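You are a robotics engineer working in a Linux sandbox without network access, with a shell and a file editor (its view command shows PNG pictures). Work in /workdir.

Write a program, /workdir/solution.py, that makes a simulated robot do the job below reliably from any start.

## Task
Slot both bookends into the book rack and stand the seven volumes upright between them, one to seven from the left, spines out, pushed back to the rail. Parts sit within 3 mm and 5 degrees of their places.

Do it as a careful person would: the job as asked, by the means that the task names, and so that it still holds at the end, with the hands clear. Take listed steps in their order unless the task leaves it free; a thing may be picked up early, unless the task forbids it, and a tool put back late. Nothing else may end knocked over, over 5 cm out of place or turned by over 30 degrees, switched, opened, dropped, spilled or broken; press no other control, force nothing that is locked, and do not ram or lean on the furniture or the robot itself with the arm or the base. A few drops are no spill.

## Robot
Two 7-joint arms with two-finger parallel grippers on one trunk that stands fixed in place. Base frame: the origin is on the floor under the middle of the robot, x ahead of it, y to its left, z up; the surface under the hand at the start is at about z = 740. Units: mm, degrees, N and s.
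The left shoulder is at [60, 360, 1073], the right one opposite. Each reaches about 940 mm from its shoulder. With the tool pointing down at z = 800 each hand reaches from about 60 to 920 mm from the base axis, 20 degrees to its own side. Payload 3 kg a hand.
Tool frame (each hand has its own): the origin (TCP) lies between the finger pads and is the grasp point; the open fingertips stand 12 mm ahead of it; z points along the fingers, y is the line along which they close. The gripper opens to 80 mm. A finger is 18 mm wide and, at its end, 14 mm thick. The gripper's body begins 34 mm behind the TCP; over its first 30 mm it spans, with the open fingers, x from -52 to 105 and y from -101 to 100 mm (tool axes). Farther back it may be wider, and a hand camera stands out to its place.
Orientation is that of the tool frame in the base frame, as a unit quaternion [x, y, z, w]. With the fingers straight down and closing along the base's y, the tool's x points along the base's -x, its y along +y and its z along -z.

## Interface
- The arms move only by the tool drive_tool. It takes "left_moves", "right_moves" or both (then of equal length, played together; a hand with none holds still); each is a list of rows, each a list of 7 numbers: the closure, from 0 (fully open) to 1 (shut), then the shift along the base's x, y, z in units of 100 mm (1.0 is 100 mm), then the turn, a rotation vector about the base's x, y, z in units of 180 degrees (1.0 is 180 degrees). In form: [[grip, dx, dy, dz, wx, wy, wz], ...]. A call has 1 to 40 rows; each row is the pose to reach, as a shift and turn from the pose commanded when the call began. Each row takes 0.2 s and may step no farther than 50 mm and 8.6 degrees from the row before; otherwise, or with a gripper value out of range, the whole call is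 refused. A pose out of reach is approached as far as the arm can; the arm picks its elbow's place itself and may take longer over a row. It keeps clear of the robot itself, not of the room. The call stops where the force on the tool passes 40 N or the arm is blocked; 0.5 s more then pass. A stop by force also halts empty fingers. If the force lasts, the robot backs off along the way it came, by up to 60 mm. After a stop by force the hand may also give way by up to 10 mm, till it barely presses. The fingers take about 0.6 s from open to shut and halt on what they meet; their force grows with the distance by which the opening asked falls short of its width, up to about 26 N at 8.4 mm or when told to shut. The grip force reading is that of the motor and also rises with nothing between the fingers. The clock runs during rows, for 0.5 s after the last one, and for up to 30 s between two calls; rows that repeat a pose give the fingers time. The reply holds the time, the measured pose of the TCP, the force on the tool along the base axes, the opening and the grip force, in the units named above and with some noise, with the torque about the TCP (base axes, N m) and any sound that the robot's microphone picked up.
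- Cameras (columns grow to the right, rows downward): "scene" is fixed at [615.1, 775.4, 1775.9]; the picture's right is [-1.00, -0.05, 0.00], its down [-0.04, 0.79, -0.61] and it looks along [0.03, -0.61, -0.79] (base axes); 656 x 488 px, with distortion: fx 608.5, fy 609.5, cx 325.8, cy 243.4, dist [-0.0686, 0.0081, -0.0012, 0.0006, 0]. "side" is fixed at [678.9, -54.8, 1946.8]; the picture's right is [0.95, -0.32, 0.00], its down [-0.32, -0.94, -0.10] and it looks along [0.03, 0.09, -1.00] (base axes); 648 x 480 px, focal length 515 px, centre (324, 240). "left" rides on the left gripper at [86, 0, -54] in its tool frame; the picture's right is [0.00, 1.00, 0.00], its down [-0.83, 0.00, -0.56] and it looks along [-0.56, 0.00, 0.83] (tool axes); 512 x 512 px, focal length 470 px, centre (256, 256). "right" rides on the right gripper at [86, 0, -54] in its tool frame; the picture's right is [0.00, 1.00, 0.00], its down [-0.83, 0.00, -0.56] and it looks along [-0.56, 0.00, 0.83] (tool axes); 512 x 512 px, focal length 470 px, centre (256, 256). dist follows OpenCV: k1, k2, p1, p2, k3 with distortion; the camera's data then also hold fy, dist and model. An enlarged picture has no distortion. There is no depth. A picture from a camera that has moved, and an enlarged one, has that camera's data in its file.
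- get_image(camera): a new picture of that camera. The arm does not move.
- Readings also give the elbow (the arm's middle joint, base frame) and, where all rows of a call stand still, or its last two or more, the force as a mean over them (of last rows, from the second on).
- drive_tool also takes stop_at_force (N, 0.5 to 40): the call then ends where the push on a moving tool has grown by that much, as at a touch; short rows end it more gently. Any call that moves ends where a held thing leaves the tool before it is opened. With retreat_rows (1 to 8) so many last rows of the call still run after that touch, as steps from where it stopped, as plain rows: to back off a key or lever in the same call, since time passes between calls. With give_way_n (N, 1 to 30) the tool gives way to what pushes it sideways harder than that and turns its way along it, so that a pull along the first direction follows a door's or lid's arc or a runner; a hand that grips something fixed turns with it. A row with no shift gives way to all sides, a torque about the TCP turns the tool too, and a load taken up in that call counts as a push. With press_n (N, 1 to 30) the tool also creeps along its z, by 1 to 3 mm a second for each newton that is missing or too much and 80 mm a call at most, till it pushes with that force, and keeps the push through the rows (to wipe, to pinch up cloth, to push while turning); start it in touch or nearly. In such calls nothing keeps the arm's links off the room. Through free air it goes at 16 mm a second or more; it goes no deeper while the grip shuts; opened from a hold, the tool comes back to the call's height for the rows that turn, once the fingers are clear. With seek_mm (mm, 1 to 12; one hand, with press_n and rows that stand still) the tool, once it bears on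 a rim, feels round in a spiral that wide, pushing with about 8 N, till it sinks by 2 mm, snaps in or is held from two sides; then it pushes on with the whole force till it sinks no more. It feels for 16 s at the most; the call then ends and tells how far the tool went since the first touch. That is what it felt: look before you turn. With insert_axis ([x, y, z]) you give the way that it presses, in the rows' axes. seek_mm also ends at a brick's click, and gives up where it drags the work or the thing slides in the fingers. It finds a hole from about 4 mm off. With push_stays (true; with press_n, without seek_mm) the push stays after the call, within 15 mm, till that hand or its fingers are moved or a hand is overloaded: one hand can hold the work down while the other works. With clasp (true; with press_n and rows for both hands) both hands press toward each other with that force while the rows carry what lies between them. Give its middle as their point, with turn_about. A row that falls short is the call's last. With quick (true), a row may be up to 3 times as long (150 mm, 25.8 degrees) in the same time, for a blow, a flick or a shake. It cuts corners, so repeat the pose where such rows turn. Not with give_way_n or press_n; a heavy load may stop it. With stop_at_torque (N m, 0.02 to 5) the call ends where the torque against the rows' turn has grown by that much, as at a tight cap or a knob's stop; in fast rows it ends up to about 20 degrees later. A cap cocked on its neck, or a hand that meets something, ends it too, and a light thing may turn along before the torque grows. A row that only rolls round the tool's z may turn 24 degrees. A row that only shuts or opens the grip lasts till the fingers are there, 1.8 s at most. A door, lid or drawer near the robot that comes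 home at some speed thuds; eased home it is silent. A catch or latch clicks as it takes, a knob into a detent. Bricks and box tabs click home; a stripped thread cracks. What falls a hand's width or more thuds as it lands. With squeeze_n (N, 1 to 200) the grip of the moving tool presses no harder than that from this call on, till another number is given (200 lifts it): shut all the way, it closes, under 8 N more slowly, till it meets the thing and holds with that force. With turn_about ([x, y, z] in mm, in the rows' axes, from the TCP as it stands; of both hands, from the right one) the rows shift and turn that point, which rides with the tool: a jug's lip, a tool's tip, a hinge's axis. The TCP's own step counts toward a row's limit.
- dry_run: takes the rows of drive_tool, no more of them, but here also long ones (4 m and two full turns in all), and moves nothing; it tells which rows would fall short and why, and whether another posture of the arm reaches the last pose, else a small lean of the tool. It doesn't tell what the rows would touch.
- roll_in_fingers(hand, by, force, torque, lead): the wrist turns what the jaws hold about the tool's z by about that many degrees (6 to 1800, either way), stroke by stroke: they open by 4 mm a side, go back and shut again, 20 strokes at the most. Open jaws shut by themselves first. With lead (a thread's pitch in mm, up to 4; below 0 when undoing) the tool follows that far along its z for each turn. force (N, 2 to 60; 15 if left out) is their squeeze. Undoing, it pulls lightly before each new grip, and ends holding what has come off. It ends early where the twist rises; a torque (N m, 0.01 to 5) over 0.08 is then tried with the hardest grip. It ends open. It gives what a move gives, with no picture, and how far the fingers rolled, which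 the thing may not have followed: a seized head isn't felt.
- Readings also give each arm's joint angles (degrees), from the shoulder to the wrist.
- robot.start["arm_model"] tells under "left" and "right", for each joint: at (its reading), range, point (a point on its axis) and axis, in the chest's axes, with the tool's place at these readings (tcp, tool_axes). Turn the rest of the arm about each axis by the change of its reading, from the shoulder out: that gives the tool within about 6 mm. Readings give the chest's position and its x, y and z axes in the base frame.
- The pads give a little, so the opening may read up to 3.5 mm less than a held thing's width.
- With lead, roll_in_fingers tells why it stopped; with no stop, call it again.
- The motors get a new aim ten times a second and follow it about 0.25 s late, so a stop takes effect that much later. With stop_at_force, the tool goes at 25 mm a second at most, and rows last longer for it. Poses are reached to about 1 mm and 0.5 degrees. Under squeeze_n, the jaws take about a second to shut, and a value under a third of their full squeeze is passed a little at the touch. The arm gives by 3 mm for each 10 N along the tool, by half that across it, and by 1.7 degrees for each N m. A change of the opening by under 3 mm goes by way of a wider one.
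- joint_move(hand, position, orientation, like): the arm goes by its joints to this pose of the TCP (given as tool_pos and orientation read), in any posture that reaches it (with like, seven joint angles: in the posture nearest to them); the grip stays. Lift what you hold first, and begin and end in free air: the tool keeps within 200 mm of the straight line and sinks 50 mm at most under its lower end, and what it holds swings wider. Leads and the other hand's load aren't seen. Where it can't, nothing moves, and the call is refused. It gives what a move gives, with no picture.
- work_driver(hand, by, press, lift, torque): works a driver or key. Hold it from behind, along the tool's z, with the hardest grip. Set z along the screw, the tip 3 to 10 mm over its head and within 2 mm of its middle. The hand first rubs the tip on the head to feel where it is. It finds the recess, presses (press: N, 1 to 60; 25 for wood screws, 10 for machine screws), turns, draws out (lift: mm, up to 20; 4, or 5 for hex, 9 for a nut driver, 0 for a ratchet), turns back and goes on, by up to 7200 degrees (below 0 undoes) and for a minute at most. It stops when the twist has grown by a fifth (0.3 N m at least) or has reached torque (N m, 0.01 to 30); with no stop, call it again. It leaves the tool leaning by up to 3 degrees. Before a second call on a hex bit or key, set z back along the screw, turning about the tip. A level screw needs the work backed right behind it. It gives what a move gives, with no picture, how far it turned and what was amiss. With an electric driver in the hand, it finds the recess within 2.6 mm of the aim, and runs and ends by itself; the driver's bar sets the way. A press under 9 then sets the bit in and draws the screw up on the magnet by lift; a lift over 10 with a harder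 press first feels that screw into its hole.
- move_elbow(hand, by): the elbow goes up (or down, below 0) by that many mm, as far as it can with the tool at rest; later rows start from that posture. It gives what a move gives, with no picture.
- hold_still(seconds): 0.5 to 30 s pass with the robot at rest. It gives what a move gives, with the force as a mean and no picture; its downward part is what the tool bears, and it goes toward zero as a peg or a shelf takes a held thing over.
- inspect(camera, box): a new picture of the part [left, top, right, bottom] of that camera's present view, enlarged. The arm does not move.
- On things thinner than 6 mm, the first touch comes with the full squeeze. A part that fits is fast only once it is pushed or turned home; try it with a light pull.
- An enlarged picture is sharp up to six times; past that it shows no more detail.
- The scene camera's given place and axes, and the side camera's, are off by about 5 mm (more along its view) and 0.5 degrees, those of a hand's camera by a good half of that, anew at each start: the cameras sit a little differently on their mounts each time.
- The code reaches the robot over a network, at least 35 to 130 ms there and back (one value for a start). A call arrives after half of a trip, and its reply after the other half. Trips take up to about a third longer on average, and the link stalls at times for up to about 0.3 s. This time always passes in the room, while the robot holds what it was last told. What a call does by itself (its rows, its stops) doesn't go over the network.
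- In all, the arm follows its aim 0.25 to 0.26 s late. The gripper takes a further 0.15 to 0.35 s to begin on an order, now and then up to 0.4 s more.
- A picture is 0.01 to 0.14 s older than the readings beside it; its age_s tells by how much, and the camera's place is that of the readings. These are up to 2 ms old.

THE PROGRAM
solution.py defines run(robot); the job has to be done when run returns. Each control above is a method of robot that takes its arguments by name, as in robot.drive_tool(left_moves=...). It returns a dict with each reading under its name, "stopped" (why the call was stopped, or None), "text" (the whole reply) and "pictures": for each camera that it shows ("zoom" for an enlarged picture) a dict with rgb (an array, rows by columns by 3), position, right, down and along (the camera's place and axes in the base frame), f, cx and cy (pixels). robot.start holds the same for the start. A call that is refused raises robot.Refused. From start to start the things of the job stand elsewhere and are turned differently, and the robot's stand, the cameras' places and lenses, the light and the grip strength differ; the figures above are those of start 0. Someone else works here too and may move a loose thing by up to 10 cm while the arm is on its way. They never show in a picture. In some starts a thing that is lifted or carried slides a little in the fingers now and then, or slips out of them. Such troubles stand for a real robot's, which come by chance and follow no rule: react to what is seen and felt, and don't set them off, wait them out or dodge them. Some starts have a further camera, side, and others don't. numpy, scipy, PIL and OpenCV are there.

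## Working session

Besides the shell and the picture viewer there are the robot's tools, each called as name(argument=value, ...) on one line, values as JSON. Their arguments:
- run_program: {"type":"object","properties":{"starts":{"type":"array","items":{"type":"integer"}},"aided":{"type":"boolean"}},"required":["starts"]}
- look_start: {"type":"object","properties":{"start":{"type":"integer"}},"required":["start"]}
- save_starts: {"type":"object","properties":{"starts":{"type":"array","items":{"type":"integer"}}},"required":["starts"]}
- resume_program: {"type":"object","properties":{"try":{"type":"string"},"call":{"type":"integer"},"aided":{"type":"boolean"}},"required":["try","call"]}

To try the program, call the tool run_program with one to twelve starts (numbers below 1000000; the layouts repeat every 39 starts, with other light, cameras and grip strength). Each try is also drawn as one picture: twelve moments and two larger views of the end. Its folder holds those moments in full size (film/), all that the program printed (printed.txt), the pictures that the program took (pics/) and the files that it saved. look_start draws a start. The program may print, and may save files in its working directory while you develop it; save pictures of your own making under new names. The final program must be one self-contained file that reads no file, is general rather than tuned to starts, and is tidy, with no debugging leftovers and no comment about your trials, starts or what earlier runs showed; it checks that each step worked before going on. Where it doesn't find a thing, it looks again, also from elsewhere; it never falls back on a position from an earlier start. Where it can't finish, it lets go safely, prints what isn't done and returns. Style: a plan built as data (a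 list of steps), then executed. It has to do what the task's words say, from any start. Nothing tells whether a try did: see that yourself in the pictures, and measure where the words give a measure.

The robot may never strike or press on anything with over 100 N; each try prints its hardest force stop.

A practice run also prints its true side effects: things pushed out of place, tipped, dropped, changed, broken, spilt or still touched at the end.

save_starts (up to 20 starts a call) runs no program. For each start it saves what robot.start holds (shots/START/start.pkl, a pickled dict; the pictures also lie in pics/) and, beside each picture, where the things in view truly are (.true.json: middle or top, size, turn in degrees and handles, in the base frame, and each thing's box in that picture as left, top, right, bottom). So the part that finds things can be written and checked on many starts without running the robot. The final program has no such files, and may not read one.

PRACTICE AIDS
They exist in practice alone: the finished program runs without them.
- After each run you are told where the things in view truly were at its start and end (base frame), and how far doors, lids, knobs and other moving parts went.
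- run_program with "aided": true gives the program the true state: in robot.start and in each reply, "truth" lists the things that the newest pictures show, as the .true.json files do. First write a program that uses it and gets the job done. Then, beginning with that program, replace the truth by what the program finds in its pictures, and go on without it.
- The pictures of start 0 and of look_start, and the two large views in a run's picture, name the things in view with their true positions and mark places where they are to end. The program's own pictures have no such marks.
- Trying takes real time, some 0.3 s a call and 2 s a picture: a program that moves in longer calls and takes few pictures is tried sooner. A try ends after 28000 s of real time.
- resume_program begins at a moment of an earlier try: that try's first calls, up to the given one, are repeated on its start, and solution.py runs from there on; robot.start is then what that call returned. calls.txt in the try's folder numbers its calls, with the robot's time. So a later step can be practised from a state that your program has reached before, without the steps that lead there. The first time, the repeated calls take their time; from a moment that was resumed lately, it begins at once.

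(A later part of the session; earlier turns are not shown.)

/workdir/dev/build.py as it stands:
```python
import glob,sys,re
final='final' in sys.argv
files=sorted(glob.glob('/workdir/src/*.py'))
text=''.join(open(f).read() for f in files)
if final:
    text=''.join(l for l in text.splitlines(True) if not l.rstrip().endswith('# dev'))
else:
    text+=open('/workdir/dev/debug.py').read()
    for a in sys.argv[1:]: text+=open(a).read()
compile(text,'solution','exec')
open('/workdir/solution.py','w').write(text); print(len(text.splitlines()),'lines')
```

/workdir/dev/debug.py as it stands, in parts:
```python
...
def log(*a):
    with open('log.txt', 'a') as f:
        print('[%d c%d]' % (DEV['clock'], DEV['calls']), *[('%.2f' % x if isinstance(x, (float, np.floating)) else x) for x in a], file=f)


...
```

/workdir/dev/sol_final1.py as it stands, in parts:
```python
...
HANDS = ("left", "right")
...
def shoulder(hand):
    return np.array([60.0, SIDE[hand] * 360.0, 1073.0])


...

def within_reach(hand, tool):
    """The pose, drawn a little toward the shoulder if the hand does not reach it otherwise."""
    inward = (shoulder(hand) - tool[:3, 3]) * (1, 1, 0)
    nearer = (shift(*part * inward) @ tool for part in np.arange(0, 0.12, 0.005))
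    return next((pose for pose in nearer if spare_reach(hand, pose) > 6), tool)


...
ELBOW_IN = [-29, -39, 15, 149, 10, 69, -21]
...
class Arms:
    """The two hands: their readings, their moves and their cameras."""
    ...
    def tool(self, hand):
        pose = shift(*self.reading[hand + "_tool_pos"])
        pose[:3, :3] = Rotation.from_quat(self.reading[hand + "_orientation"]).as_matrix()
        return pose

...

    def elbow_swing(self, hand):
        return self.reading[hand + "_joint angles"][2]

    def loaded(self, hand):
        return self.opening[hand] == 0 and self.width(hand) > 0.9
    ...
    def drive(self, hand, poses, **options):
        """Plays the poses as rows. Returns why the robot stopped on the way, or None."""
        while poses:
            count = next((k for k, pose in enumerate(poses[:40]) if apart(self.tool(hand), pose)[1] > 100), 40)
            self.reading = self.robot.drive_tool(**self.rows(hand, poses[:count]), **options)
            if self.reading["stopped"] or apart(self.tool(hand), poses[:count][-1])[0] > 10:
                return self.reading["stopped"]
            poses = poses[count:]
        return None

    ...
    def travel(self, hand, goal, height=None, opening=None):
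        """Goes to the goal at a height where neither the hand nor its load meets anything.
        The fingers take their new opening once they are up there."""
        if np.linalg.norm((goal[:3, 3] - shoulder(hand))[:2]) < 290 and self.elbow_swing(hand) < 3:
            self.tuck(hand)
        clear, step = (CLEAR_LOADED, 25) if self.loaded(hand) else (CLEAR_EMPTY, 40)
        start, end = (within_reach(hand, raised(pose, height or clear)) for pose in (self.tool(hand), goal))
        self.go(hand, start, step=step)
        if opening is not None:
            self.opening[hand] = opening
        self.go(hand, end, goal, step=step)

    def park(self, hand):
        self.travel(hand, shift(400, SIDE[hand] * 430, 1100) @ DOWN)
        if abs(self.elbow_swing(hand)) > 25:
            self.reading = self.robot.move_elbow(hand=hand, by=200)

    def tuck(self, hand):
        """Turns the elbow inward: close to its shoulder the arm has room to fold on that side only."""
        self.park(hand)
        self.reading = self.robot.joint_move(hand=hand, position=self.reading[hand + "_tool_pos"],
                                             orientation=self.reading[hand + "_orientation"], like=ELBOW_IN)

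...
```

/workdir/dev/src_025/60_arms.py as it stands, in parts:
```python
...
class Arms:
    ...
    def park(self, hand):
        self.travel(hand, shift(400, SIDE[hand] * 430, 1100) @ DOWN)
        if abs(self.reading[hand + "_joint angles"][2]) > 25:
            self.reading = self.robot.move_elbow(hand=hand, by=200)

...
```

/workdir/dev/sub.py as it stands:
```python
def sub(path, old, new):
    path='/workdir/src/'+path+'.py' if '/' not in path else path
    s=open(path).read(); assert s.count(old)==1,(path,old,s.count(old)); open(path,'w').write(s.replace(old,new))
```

run_program(starts=[290,251], aided=true)

```text
start 290: the program ran to its end; ended at 747 s after 383 calls; force stops 0; side effects: none; picture: runs/034_start290/film.png
truly, at the start (base frame, mm): book rack middle [435.0, -12.0, 774.0], turned -3.0 degrees; slot-in bookend middle [562.0, 308.0, 830.0], turned -120.0 degrees; teal volume middle [537.0, 264.0, 800.0], turned -120.0 degrees; orange volume middle [513.0, 221.0, 800.0], turned -120.0 degrees; purple volume middle [489.0, 178.0, 800.0], turned -120.0 degrees; yellow volume middle [348.0, -206.0, 800.0], turned -98.0 degrees; blue volume middle [342.0, -255.0, 800.0], turned -98.0 degrees; red volume middle [336.0, -303.0, 800.0], turned -98.0 degrees; green volume middle [329.0, -352.0, 800.0], turned -98.0 degrees; slot-in bookend middle [322.0, -402.0, 830.0], turned -98.0 degrees; small book holder middle [525.0, 242.0, 755.0], turned -120.0 degrees; book card middle [550.0, -305.0, 740.0]; book card middle [660.0, -295.0, 740.0]; ink pad middle [580.0, -450.0, 748.0], turned -90.0 degrees; rubber stamp middle [550.0, -550.0, 779.0], turned -82.0 degrees; highlighter middle [730.0, -410.0, 749.0],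 turned -70.0 degrees
truly, at the end (base frame, mm): book rack middle [441.0, -20.0, 774.0], turned -85.0 degrees; slot-in bookend middle [433.0, 64.0, 830.0], turned -85.0 degrees; teal volume middle [537.0, 264.0, 800.0], turned -120.0 degrees; orange volume middle [438.0, 28.0, 843.0], turned -85.0 degrees; purple volume middle [489.0, 179.0, 800.0], turned -120.0 degrees; yellow volume middle [440.0, 5.0, 843.0], turned -85.0 degrees; blue volume middle [342.0, -255.0, 800.0], turned -98.0 degrees; red volume middle [436.0, 50.0, 843.0], turned -85.0 degrees; green volume middle [329.0, -352.0, 800.0], turned -98.0 degrees; slot-in bookend middle [447.0, -100.0, 830.0], turned -85.0 degrees; long book holder middle [336.0, -303.0, 755.0], turned -98.0 degrees; rubber stamp middle [550.0, -550.0, 779.0], turned -82.0 degrees; ink pad middle [580.0, -450.0, 748.0], turned -90.0 degrees; book card middle [550.0, -305.0, 740.0]; small book holder middle [525.0, 242.0, 755.0], turned -120.0 degrees
truly, parts that move: open book front half turns from 0 (shut) to 190 (open) degrees: 200.8 at the start, 200.8 to 200.8 on the way, 200.8 at the end; teal textbook cover turns from 0 (shut) to 175 (open) degrees: -0 at the start, -0 to -0 on the way, -0 at the end; bookkeeping textbook cover turns from 0 (shut) to 175 (open) degrees: -0 at the start, -0 to -0 on the way, -0 at the end; workbook cover turns from 0 (shut) to 175 (open) degrees: -0 at the start, -0 to -0 on the way, -0 at the end; essay book cover turns from 0 (shut) to 175 (open) degrees: -0 at the start, -0 to -0 on the way, -0 at the end; open book back binding turns from -3 (shut) to 46 (open) degrees: 40.6 at the start, 40.6 to 40.6 on the way, 40.6 at the end; psychology book cover turns from 0 (shut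) to 175 (open) degrees: -0 at the start, -0 to -0 on the way, -0 at the end; open book front binding turns from -3 (shut) to 46 (open) degrees: 40.6 at the start, 40.6 to 40.6 on the way, 40.6 at the end
stand volume 4: the right hand does not reach [ 330. -351.  877.]
stand volume 4: the right hand does not reach [ 330. -351.  877.]
stand volume 4: the right hand does not reach [ 329. -351.  877.]
Not done: stand volume 4, stand volume 5, stand volume 6, stand volume 7, close up the left end of the row, close up the right end of the row, check the row, take the hands away

start 251: the program ran to its end; ended at 1263 s after 554 calls; force stops 3, the hardest at 40 N; side effects: none; picture: runs/034_start251/film.png
truly, at the start (base frame, mm): book rack middle [435.0, -12.0, 774.0], turned -3.0 degrees; slot-in bookend middle [562.0, 308.0, 830.0], turned -120.0 degrees; teal volume middle [537.0, 264.0, 800.0], turned -120.0 degrees; orange volume middle [513.0, 221.0, 800.0], turned -120.0 degrees; purple volume middle [489.0, 178.0, 800.0], turned -120.0 degrees; yellow volume middle [348.0, -206.0, 800.0], turned -98.0 degrees; blue volume middle [342.0, -255.0, 800.0], turned -98.0 degrees; red volume middle [336.0, -303.0, 800.0], turned -98.0 degrees; green volume middle [329.0, -352.0, 800.0], turned -98.0 degrees; slot-in bookend middle [322.0, -402.0, 830.0], turned -98.0 degrees; book card middle [660.0, -295.0, 740.0]; book card middle [550.0, -305.0, 740.0]; highlighter middle [730.0, -410.0, 749.0], turned -70.0 degrees; eraser middle [790.0, -350.0, 746.0], turned -60.0 degrees; open book front half middle [868.0, 149.0, 850.0], turned to 200.8 degrees (shut 0.0, open 190.0); ink pad middle [580.0, -450.0, 748.0], turned -90.0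 degrees
truly, at the end (base frame, mm): book rack middle [441.0, -20.0, 774.0], turned -85.0 degrees; slot-in bookend middle [433.0, 64.0, 830.0], turned -85.0 degrees; teal volume middle [444.0, -42.0, 843.0], turned -85.0 degrees; orange volume middle [437.0, 29.0, 843.0], turned -85.0 degrees; purple volume middle [448.0, -86.0, 843.0], turned -85.0 degrees; yellow volume middle [440.0, 5.0, 843.0], turned -85.0 degrees; blue volume middle [446.0, -63.0, 843.0], turned -85.0 degrees; red volume middle [435.0, 50.0, 843.0], turned -85.0 degrees; green volume middle [442.0, -19.0, 843.0], turned -85.0 degrees; slot-in bookend middle [448.0, -104.0, 830.0], turned -85.0 degrees; long book holder middle [336.0, -303.0, 755.0], turned -98.0 degrees; rubber stamp middle [550.0, -550.0, 779.0], turned -82.0 degrees; ink pad middle [580.0, -450.0, 748.0], turned -90.0 degrees; book card middle [550.0, -305.0, 740.0]; small book holder middle [525.0, 242.0, 755.0], turned -120.0 degrees; pen middle [560.0, -660.0, 745.0], turned -20.0 degrees
truly, parts that move: open book front half turns from 0 (shut) to 190 (open) degrees: 200.8 at the start, 200.8 to 200.8 on the way, 200.8 at the end; teal textbook cover turns from 0 (shut) to 175 (open) degrees: -0 at the start, -0 to -0 on the way, -0 at the end; open book front binding turns from -3 (shut) to 46 (open) degrees: 40.6 at the start, 40.6 to 40.6 on the way, 40.6 at the end; workbook cover turns from 0 (shut) to 175 (open) degrees: -0 at the start, -0 to -0 on the way, -0 at the end; bookkeeping textbook cover turns from 0 (shut) to 175 (open) degrees: -0 at the start, -0 to -0 on the way, -0 at the end; essay book cover turns from 0 (shut) to 175 (open) degrees: -0 at the start, -0 to -0 on the way, -0 at the end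; psychology book cover turns from 0 (shut) to 175 (open) degrees: -0 at the start, -0 to -0 on the way, -0 at the end; open book back binding turns from -3 (shut) to 46 (open) degrees: 40.6 at the start, 40.6 to 40.6 on the way, 40.6 at the end
Done.
```

```bash
cd /workdir; python - <<'E'
import re
L=open('runs/034_start290/replies.txt').read().splitlines()
last=None
for l in L:
    n=int(l.split()[0]); J=re.findall(r'\[[^\]]*\]',l.split(' J ')[-1]) if ' J ' in l else []
    if len(J)<2: continue
    j=eval(J[1]); pos=re.search(r"\('r', \d+, (\[[^\]]*\])",l)
    if (last is None or max(abs(a-b) for a,b in zip(j[:3],last[:3]))>35 or 'elbow' in l and j!=last or 'joint_m' in l) and n<335:
        print(n,l.split()[2][:6],pos and [round(x) for x in eval(pos[1])],j); last=j
E
grep -n "STOP\|TROUBLE\|tuck" runs/034_start251/log.txt | cut -c1-220
```

```text
1 drive_ [400, -428, 1100] [-5, -38, -6, 150, -4, 68, -8]
15 drive_ [319, 26, 978] [5, -12, 53, 142, 6, 44, 73]
20 drive_ [410, -126, 978] [22, -16, 11, 151, 10, 41, -54]
30 drive_ [400, -432, 1101] [-14, -38, 1, 149, 1, 68, -13]
45 joint_ None [-28, -39, 14, 149, 10, 69, -21]
71 drive_ [326, 20, 976] [-23, -34, 78, 140, 37, 52, 49]
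76 drive_ [419, -134, 980] [-2, -18, 34, 150, 20, 43, -63]
127 drive_ [315, -401, 1033] [-31, -59, 22, 169, 20, 69, -18]
128 drive_ [313, -403, 929] [-60, -75, 67, 174, 66, 77, -46]
157 drive_ [269, -35, 1001] [-20, -72, 69, 148, 63, 86, 5]
174 drive_ [578, -44, 1069] [-79, -12, 101, 122, 66, 51, -99]
184 drive_ [402, -429, 1099] [-138, 53, 137, 147, -34, 79, 20]
186 move_e None [-160, 43, 153, 149, -19, 71, 6]
187 move_e None [-160, 43, 152, 149, -19, 71, 6]
210 move_e None [-160, 43, 152, 149, -20, 71, 6]
215 move_e None [-159, 43, 152, 149, -20, 71, 6]
225 move_e None [-164, 42, 156, 149, -17, 70, 3]
228 drive_ [564, -87, 1188] [-119, 8, 139, 117, 43, 60, 70]
252 drive_ [321, 19, 904] [-81, -2, 136, 145, 3, 33, 48]
265 drive_ [329, -201, 968] [-110, 45, 135, 166, -37, 55, 66]
273 drive_ [348, -206, 829] [-80, 6, 101, 168, -25, 15, 53]
276 drive_ [348, -205, 1041] [-109, 50, 140, 157, -32, 68, 63]
277 drive_ [578, -38, 1066] [-56, 60, 92, 124, -45, 37, -28]
287 drive_ [400, -430, 1098] [-134, 58, 134, 147, -38, 82, 24]
289 move_e None [-163, 41, 156, 149, -17, 71, 3]
290 move_e None [-163, 42, 156, 149, -17, 71, 4]
306 move_e None [-163, 42, 155, 149, -17, 71, 4]
334 drive_ [327, 20, 973] [-85, 9, 141, 142, -15, 44, 87]
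8:[92 c40]   tuck right [-28.4, -38.7, 14.3, 149.4, 9.9, 68.9, -20.7]
13:[135 c50] STOP stopped in row 20 (left hand): the force on the tool passed its limit at 40 N (the readings are from after the stop); the commanded pose is now the measured one
115:[977 c425] STOP stopped in row 7 (right hand): the force on the tool passed its limit at 40 N (the readings are from after the stop); the commanded pose is now the measured one
148:[1218 c534] STOP stopped in row 4 (right hand): the force on the tool passed its limit at 40 N (the readings are from after the stop); the commanded pose is now the measured one
```

```bash
cd /workdir && f=runs/034_start251; sed -n '10,16p;112,117p;144,150p' $f/log.txt | cut -c1-190; for n in 50 425 534; do awk -v n=$n '$1>=n-2 && $1<=n+1' $f/replies.txt | sed 's/stopped in row.*passed its limit/STOP/; s/drive_tool//' | cut -c1-250; echo; done
```

```text
[95 c42] == set the rack within reach
[98 c44] move rack left lift [ 0. 61. 52.] [ 0.  0. -1.] [440. -20. 755. -85.]
[130 c49]   rail True 14.50 [-0.1, 0.3, -13.3] [-0.7  0.   0. ]
[135 c50] STOP stopped in row 20 (left hand): the force on the tool passed its limit at 40 N (the readings are from after the stop); the commanded pose is now the measured one
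[137 c51]   down True [442.1 -20.9 765.1 -22.8] 14.10 [-0.1, -0.2, -8.5] [0.11, -0.11, 0.35]
[162 c68] measure 6 [438.9 -18.1 740.  -22.7] 1.00 MISS [-1.1 -0.1  0. ] yaw -0.7 tilt 0 [-1.9  2.4 -1.5  0.  -0.   0.3] [-1.2  0.2  1.2 -0.2 -0.1 -0.1]
[168 c70] move rack left lift [ 0. 61. 52.] [ 0.  0. -1.] [440. -20. 755. -85.]
[960 c418]   down [ 0.1 -0.3 -0.7] [0.0, -0.1, 1.2] [-0.03, 0.07, 0.03]
[970 c423]   push 24.66 [-0.6, 0.6, -0.7]
[974 c424]   push 0.64 [0.6, -0.1, -0.2]
[977 c425] STOP stopped in row 7 (right hand): the force on the tool passed its limit at 40 N (the readings are from after the stop); the commanded pose is now the measured one
[977 c425]   push 1.71 [0.0, 1.1, -0.5]
[981 c429]   rack [-0.7 -1.1 -0.2] 1.00 MISS [-2.3  0.4  0. ] yaw -0.2 tilt 0
[1178 c520]   rack [ 0.   1.  -0.5] 1.00 MISS [-1.2 -0.   0. ] yaw -0.0 tilt 0
[1201 c527]   down [ 0.6  0.1 -1.3] [-0.4, -0.7, 0.0] [-0.05, 0.13, 0.03]
[1215 c532]   push -1.43 [-0.6, -0.8, 0.3]
[1217 c533]   push 5.79 [-0.1, 0.5, 1.0]
[1218 c534] STOP stopped in row 4 (right hand): the force on the tool passed its limit at 40 N (the readings are from after the stop); the commanded pose is now the measured one
[1218 c534]   push 1.96 [-0.7, 0.3, -0.6]
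[1222 c538]   rack [-0.3 -0.9  0.1] 1.00 MISS [-2.1  0.3  0. ] yaw 0.1 tilt 0
48 129.0   ('l', 4, [436.6, 48.9, 793.2], 'w', 14.5, 41.8, 'F', [-0.2, -0.8, 0.2], 'T', [0.03, -0.28, 0.15])  J [12, 25, 24, 137, -27, 22, 56] [-28, -39, 14, 149, 10, 69, -20]
49 130.8   ('l', 6, [437.6, 49.5, 799.0], 'w', 14.5, 42.0, 'F', [-0.1, 0.3, -13.3], 'T', [0.7, -0.01, -0.02])  J [12, 24, 24, 137, -27, 24, 56] [-28, -39, 14, 149, 10, 69, -20]
50 135.4   ('l', 36, [466.2, 35.1, 815.8], 'w', 14.4, 42.1, 'F', [1.2, -1.9, -9.0], 'T', [0.08, 0.05, 0.48]) STOP  J [5, 26, 30, 132, -26, 27, 34] [-28, -39, 14, 149, 10, 69, -20]
51 137.0   ('l', 13, [466.0, 36.1, 816.1], 'w', 14.1, 41.7, 'F', [-0.1, -0.2, -8.5], 'T', [0.11, -0.11, 0.35]) stopped in row 5 (left hand): the force on the tool changed by as much J [5, 26, 30, 132, -26, 27, 34] [-28, -39, 14, 149, 10, 69, -20]

423 970.8   ('r', 28, [350.8, -49.8, 888.4], 'w', 0.0, 32.3, 'F', [-0.6, 0.6, -0.7], 'T', [0.0, -0.03, 0.03]) stopped in row 12 (right hand): the force on the tool changed by as mu J [-17, -38, 5, 149, 4, 69, -15] [-24, -7, 74, 156, 3, 21, 43]
424 974.9   ('r', 17, [374.3, -46.7, 892.6], 'w', 0.0, 32.3, 'F', [0.6, -0.1, -0.2], 'T', [-0.03, -0.02, -0.02])  J [-17, -38, 5, 149, 4, 69, -15] [-34, -1, 79, 152, -11, 22, 50]
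425 977.0   ('r', 7, [380.9, -47.4, 888.2], 'w', 0.7, 0.0, 'F', [0.0, 1.1, -0.5], 'T', [-0.1, -0.05, 0.01]) STOP  J [-17, -38, 5, 149, 4, 69, -15] [-31, 5, 74, 151, -24, 24, 59]
426 978.6   ('r', 5, [352.7, -49.8, 891.7], 'w', 0.1, 0.1, 'F', [0.1, -0.6, -0.3], 'T', [0.0, 0.03, 0.03])  J [-17, -38, 5, 149, 4, 69, -15] [-24, -4, 72, 151, 7, 30, 37]

532 1215.5   ('r', 28, [380.2, -91.7, 893.1], 'w', 0.0, 32.4, 'F', [-0.6, -0.8, 0.3], 'T', [0.0, 0.0, 0.01])  J [-29, -39, 15, 149, 10, 69, -21] [-22, -9, 66, 157, 9, 21, 31]
533 1217.0   ('r', 6, [382.3, -91.6, 891.5], 'w', 0.0, 32.3, 'F', [-0.1, 0.5, 1.0], 'T', [-0.03, -0.03, -0.03]) stopped in row 4 (right hand): the force on the tool changed by as muc J [-29, -39, 15, 149, 10, 69, -21] [-23, -8, 67, 157, 8, 21, 32]
534 1218.4   ('r', 4, [384.7, -91.4, 888.5], 'w', 3.7, 5.3, 'F', [-0.7, 0.3, -0.6], 'T', [0.0, -0.01, -0.04]) STOP  J [-29, -39, 15, 149, 10, 69, -21] [-26, -7, 68, 156, 4, 20, 34]
535 1220.0   ('r', 5, [356.5, -94.6, 891.7], 'w', 0.0, 0.1, 'F', [-0.1, -0.5, 0.3], 'T', [0.01, 0.03, 0.01])  J [-29, -39, 15, 149, 10, 69, -21] [-16, -10, 61, 156, 18, 30, 24]
```

```bash
cd /workdir && for d in runs/027_* runs/032_* runs/034_*; do echo -n "${d#*start}:$(grep -c move_elbow $d/calls.txt) "; done; echo; python - <<'E'
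import re
for s in (251,):
  L=open(f'runs/034_start{s}/replies.txt').read().splitlines()
  for l in L:
    if 'move_elbow' in l: print(l.split()[0], l.split(' J ')[-1])
E
cat > dev/x3.py <<'E'


def run(robot):
    arms = Arms(robot)
    for hand in HANDS:
        arms.park(hand)
    for hand in ('right', 'left'):
        def show(n): print(hand, n, arms.reading['clock'], arms.tool(hand)[:3, 3].round(), np.array(arms.reading[hand + '_joint angles']).round(), arms.reading['stopped'])
        for like in ([-163, 42, 156, 149, -17, 71, 3], ELBOW_IN, [160, 43, -153, 149, 19, 71, -25], ELBOW_IN):
            try:
                arms.reading = robot.joint_move(hand=hand, position=arms.reading[hand + "_tool_pos"], orientation=arms.reading[hand + "_orientation"], like=like)
                show('moved'); print('   ', [l[:250] for l in arms.reading['text'].split('\n') if not l.startswith(('left_', 'right_', 'clock', 'chest'))])
            except robot.Refused as e:
                print('refused', str(e)[:300])
E
python dev/build.py dev/x3.py
```

```text
240:48 241:30 242:30 243:49 244:48 245:39 246:25 247:32 248:53 249:24 250:31 251:13 252:38 253:16 254:40 255:35 256:51 257:50 258:45 259:27 260:15 261:42 262:54 290:13 251:4 290:13 
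98 [-14, -38, 2, 150, 2, 68, -13] [-23, -39, 10, 150, 6, 68, -18]
225 [21, 8, 4, 111, 53, 53, 84] [-28, -39, 15, 150, 10, 69, -20]
363 [12, 8, 14, 112, 52, 52, 85] [-29, -39, 15, 149, 10, 69, -21]
517 [-29, -39, 15, 149, 10, 69, -21] [-19, 11, 47, 112, 44, 49, 89]
1640 lines
```

run_program(starts=[245], aided=true)

```text
start 245: the program ran to its end; ended at 53 s after 11 calls; force stops 0; side effects: none; picture: runs/035_start245/film.png
truly, at the start (base frame, mm): book rack middle [813.0, -40.0, 774.0], turned 152.0 degrees; slot-in bookend middle [766.0, 286.0, 830.0], turned -89.0 degrees; teal volume middle [767.0, 235.0, 800.0], turned -89.0 degrees; orange volume middle [767.0, 186.0, 800.0], turned -89.0 degrees; purple volume middle [768.0, 137.0, 800.0], turned -89.0 degrees; yellow volume middle [789.0, -279.0, 800.0], turned -89.0 degrees; blue volume middle [789.0, -328.0, 800.0], turned -89.0 degrees; red volume middle [790.0, -377.0, 800.0], turned -89.0 degrees; green volume middle [790.0, -426.0, 800.0], turned -89.0 degrees; slot-in bookend middle [791.0, -477.0, 830.0], turned -89.0 degrees; small book holder middle [767.0, 211.0, 755.0], turned -89.0 degrees; long book holder middle [790.0, -377.0, 755.0], turned -89.0 degrees; book card middle [950.0, -355.0, 740.0]
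truly, at the end (base frame, mm): book rack middle [813.0, -40.0, 774.0], turned 152.0 degrees; slot-in bookend middle [766.0, 286.0, 830.0], turned -89.0 degrees; teal volume middle [767.0, 235.0, 800.0], turned -89.0 degrees; orange volume middle [767.0, 186.0, 800.0], turned -89.0 degrees; purple volume middle [768.0, 137.0, 800.0], turned -89.0 degrees; yellow volume middle [789.0, -279.0, 800.0], turned -89.0 degrees; blue volume middle [789.0, -328.0, 800.0], turned -89.0 degrees; red volume middle [790.0, -377.0, 800.0], turned -89.0 degrees; green volume middle [790.0, -426.0, 800.0], turned -89.0 degrees; slot-in bookend middle [791.0, -477.0, 830.0], turned -89.0 degrees
right moved 11.3 [ 398. -431. 1100.] [-139.   54.  138.  148.  -34.   79.   19.] None
    []
right moved 15.8 [ 398. -430. 1101.] [-29. -40.  15. 150.  10.  69. -21.] None
    []
right moved 22.7 [ 398. -430. 1100.] [ 141.   42. -157.  149.   16.   71.  -26.] None
    []
right moved 28.8 [ 398. -430. 1100.] [-30. -40.  15. 150.  10.  69. -21.] None
    []
left moved 34.6 [ 400.  431. 1100.] [-139.   53.  137.  147.  -34.   79.   19.] None
    []
left moved 39.7 [ 400.  431. 1100.] [-29. -39.  15. 149.  10.  69. -21.] None
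    []
left moved 46.3 [ 400.  431. 1100.] [ 141.   41. -156.  149.   16.   70.  -27.] None
    []
left moved 52.9 [ 400.  431. 1100.] [-29. -39.  15. 149.  10.  69. -21.] None
    []
```

```bash
cd /workdir && python - <<'E'
import glob,re,numpy as np
for f in sorted(glob.glob('runs/02[0157]_start*/log.txt')+glob.glob('runs/026_start*/log.txt')+glob.glob('runs/034_start*/log.txt')):
    L=open(f).read().splitlines(); kind=None; o=[]
    for l in L:
        if 'move rack' in l: kind='lift' if 'lift' in l else 'tow'
        m=re.search(r'down (True|False) \[([^\]]*)\] ([\d.]+) \[([^\]]*)\]',l)
        if m and kind=='lift': o.append('%s z%.0f F%.0f'%(m[1][0],float(m[2].split()[2])-740,float(m[4].split(',')[2])))
    if o: print(f[5:].split('/')[0][9:],*o,end=' | ')
E
```

```text
108 T z1 F-6 | 112 F z0 F-7 T z5 F0 | 82 T z-1 F-8 | 84 T z2 F-6 | 87 T z1 F-10 | 89 F z0 F0 T z5 F-9 | 92 T z-0 F-8 | 93 T z-0 F-10 | 95 T z1 F-8 | 117 T z8 F-11 | 125 T z2 F-3 | 127 F z0 F1 | 130 F z-0 F-1 T z0 F-7 | 131 T z5 F-12 | 135 T z2 F-7 | 138 T z2 F-2 | 139 T z6 F-10 | 142 T z1 F-6 | 151 T z6 F-1 | 157 T z2 F-5 | 158 T z1 F-10 | 159 T z2 F-6 | 162 T z1 F-6 | 175 T z1 F-5 | 185 T z2 F-6 | 189 T z-0 F-8 | 192 T z2 F-6 | 193 T z2 F-3 | 200 T z6 F-8 | 204 T z3 F-3 | 205 T z1 F-8 | 208 T z17 F2 | 212 T z0 F-10 | 216 T z3 F-5 | 220 T z0 F-8 | 222 T z-1 F-12 | 224 F z-1 F0 T z4 F-3 | 228 T z5 F-10 | 231 T z4 F0 | 233 T z17 F-1 F z127 F0 T z6 F-10 | 240 T z3 F-2 | 242 T z3 F-6 | 243 T z0 F-9 | 244 T z1 F-10 | 245 T z-1 F-12 | 246 T z3 F-5 | 247 T z4 F-2 | 248 T z2 F-5 | 249 T z26 F-0 | 251 T z3 F-5 | 251 T z25 F-8 T z16 F0 T z-0 F-9 | 290 T z2 F-4 | 
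```

```bash
cd /workdir && sed -n '/set the rack/,/make way/p' runs/027_start249/log.txt | cut -c1-150; sed -n '16,26p' runs/034_start251/log.txt | cut -c1-130; python - <<'E'
import re
for d,pat in (('027_start249',0),('034_start251',1)):
    L=open(f'/workdir/runs/{d}/log.txt').read().splitlines()
    c=int(re.search(r'c(\d+)',[l for l in L if '  rail' in l][pat])[1])
    for l in open(f'/workdir/runs/{d}/replies.txt'):
        if c<=int(l.split()[0])<=c+4: print(l.replace('drive_tool','').split(' J ')[0].rstrip()[:190])
E
```

```text
[68 c32] == set the rack within reach
[71 c35] move rack left lift [ 0. 61. 52.] [ 0.  0. -1.] [660. -50. 755. -90.]
[108 c41]   rail True 14.40 [0.1, 0.1, -12.6] [-0.6  0.  -0. ]
[119 c43]   down True [660.3 -56.3 765.6 -91.1] 14.40 [-1.0, 0.9, -0.5] [-0.02, 0.02, -0.41]
[146 c60] measure 6 [660.9 -59.6 740.  -91.5] 0.99  [-3.3  1.1  1.7  0.2  0.1  0.1] [ 1.  -2.5 -4.2  0.2 -0.   0.2]
[146 c60] == make way for the hands
[168 c70] move rack left lift [ 0. 61. 52.] [ 0.  0. -1.] [440. -20. 755. -85.]
[203 c75]   rail True 14.50 [0.2, 0.6, -12.0] [-0.7  0.   0. ]
[209 c77]   down True [439.9 -19.1 755.8 -36.1] 14.20 [0.0, 0.2, 0.5] [0.27, 0.12, -0.15]
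[236 c96] measure 6 [440.3 -19.9 740.  -36.3] 0.99 MISS [-0.7  0.1  0. ] yaw -0.3 tilt 0 [-2.1  2.8 -1.6  0.1 -0.   0.3] [-1.6  0.
[244 c99] move rack left lift [ 0. 61. 52.] [ 0.  0. -1.] [440. -20. 755. -85.]
[279 c105]   rail True 14.50 [-0.7, -0.8, -13.9] [-0.7  0.   0.1]
[285 c107]   down True [439.6 -19.5 739.8 -85.1] 14.50 [-1.6, 0.9, -9.4] [0.22, -0.64, 0.05]
[314 c126] measure 6 [439.7 -19.4 740.  -85.1] 0.99 MISS [-1.3  0.6  0. ] yaw -0.1 tilt 0 [-1.5  2.1 -1.9 -0.  -0.1  0.1] [-0.8  1
[314 c126] == make way for the hands
[314 c126] == slot the left bookend
[324 c129] bookend left 27.21 MISS [-0.8 -1.8  0.4] yaw 0.4 tilt 1
41 108.4   ('l', 6, [661.1, -112.8, 799.3], 'w', 14.4, 32.3, 'F', [0.1, 0.1, -12.6], 'T', [-0.64, -0.04, 0.01])
42 117.4   ('l', 40, [722.3, -57.7, 816.5], 'w', 14.2, 32.4, 'F', [-2.3, 1.2, 0.4], 'T', [0.05, -0.09, -0.43]) stopped in row 40 (left hand): the force on the tool changed by as muc
43 119.4   ('l', 14, [722.3, -57.7, 816.4], 'w', 14.4, 32.3, 'F', [-1.0, 0.9, -0.5], 'T', [-0.02, 0.02, -0.41]) stopped in row 7 (left hand): the force on the tool changed by as much
44 121.5   ('l', 4, [722.3, -57.7, 816.4], 'w', 42.3, 0.0, 'F', [0.4, -0.2, 0.4], 'T', [0.03, 0.02, 0.03])
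45 123.1   ('l', 5, [722.9, -58.6, 861.2], 'w', 42.3, 0.0, 'F', [-0.7, -0.6, 0.4], 'T', [-0.02, 0.01, -0.01])
75 203.6   ('l', 6, [463.8, 38.4, 803.6], 'w', 14.5, 41.8, 'F', [0.2, 0.6, -12.0], 'T', [0.67, -0.26, -0.01])
76 207.8   ('l', 30, [476.0, 29.8, 807.8], 'w', 17.4, 0.2, 'F', [0.0, -0.8, -0.1], 'T', [-0.05, -0.01, 0.02]) stopped in row 18 (left hand): the force on the tool changed by as muc
77 209.3   ('l', 9, [476.0, 30.1, 807.7], 'w', 14.2, 42.1, 'F', [0.0, 0.2, 0.5], 'T', [0.27, 0.12, -0.15]) stopped in row 5 (left hand): the force on the tool changed by as much
78 211.1   ('l', 4, [474.6, 30.0, 807.7], 'w', 42.1, 0.1, 'F', [-0.4, 0.5, -0.8], 'T', [-0.02, 0.02, -0.02])
79 212.8   ('l', 5, [474.6, 29.8, 853.1], 'w', 42.1, 0.0, 'F', [0.0, -0.1, 0.0], 'T', [0.02, 0.05, 0.02])
```

```bash
cd /workdir && python - <<'E'
exec(open('dev/sub.py').read())
sub('60_arms','''        if np.linalg.norm((goal[:3, 3] - shoulder(hand))[:2]) < 290 and self.elbow_swing(hand) < 3:
''','''        if cramped(hand, goal) and not cramped(hand, self.tool(hand)):
''')
sub('60_arms','''        if abs(self.elbow_swing(hand)) > 25:''','''        if abs(self.reading[hand + "_joint angles"][2]) > 25:''')
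sub('60_arms','''    def elbow_swing(self, hand):
        return self.reading[hand + "_joint angles"][2]

''','')
sub('60_arms','''        """Turns the elbow inward: close to its shoulder the arm has room to fold on that side only."""''','''        """Takes up the posture from which the arm has room to fold tightly, with the elbow inward."""''')
sub('50_reach','''def within_reach(hand, tool):''','''def cramped(hand, tool):
    """Whether the tool is so near the shoulder that the arm has to fold as far as it goes."""
    return np.linalg.norm((tool[:3, 3] - shoulder(hand))[:2]) < 290


def within_reach(hand, tool):''')
E
python dev/build.py final && cp solution.py dev/sol_final2.py && rm -rf dev/src_036 && cp -r src dev/src_036 && diff dev/sol_final1.py solution.py
```

```text
1538 lines
580a581,585
> def cramped(hand, tool):
>     """Whether the tool is so near the shoulder that the arm has to fold as far as it goes."""
>     return np.linalg.norm((tool[:3, 3] - shoulder(hand))[:2]) < 290
> 
> 
891,893d895
<     def elbow_swing(self, hand):
<         return self.reading[hand + "_joint angles"][2]
< 
939c941
<         if np.linalg.norm((goal[:3, 3] - shoulder(hand))[:2]) < 290 and self.elbow_swing(hand) < 3:
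---
>         if cramped(hand, goal) and not cramped(hand, self.tool(hand)):
950c952
<         if abs(self.elbow_swing(hand)) > 25:
---
>         if abs(self.reading[hand + "_joint angles"][2]) > 25:
954c956
<         """Turns the elbow inward: close to its shoulder the arm has room to fold on that side only."""
---
>         """Takes up the posture from which the arm has room to fold tightly, with the elbow inward."""
```

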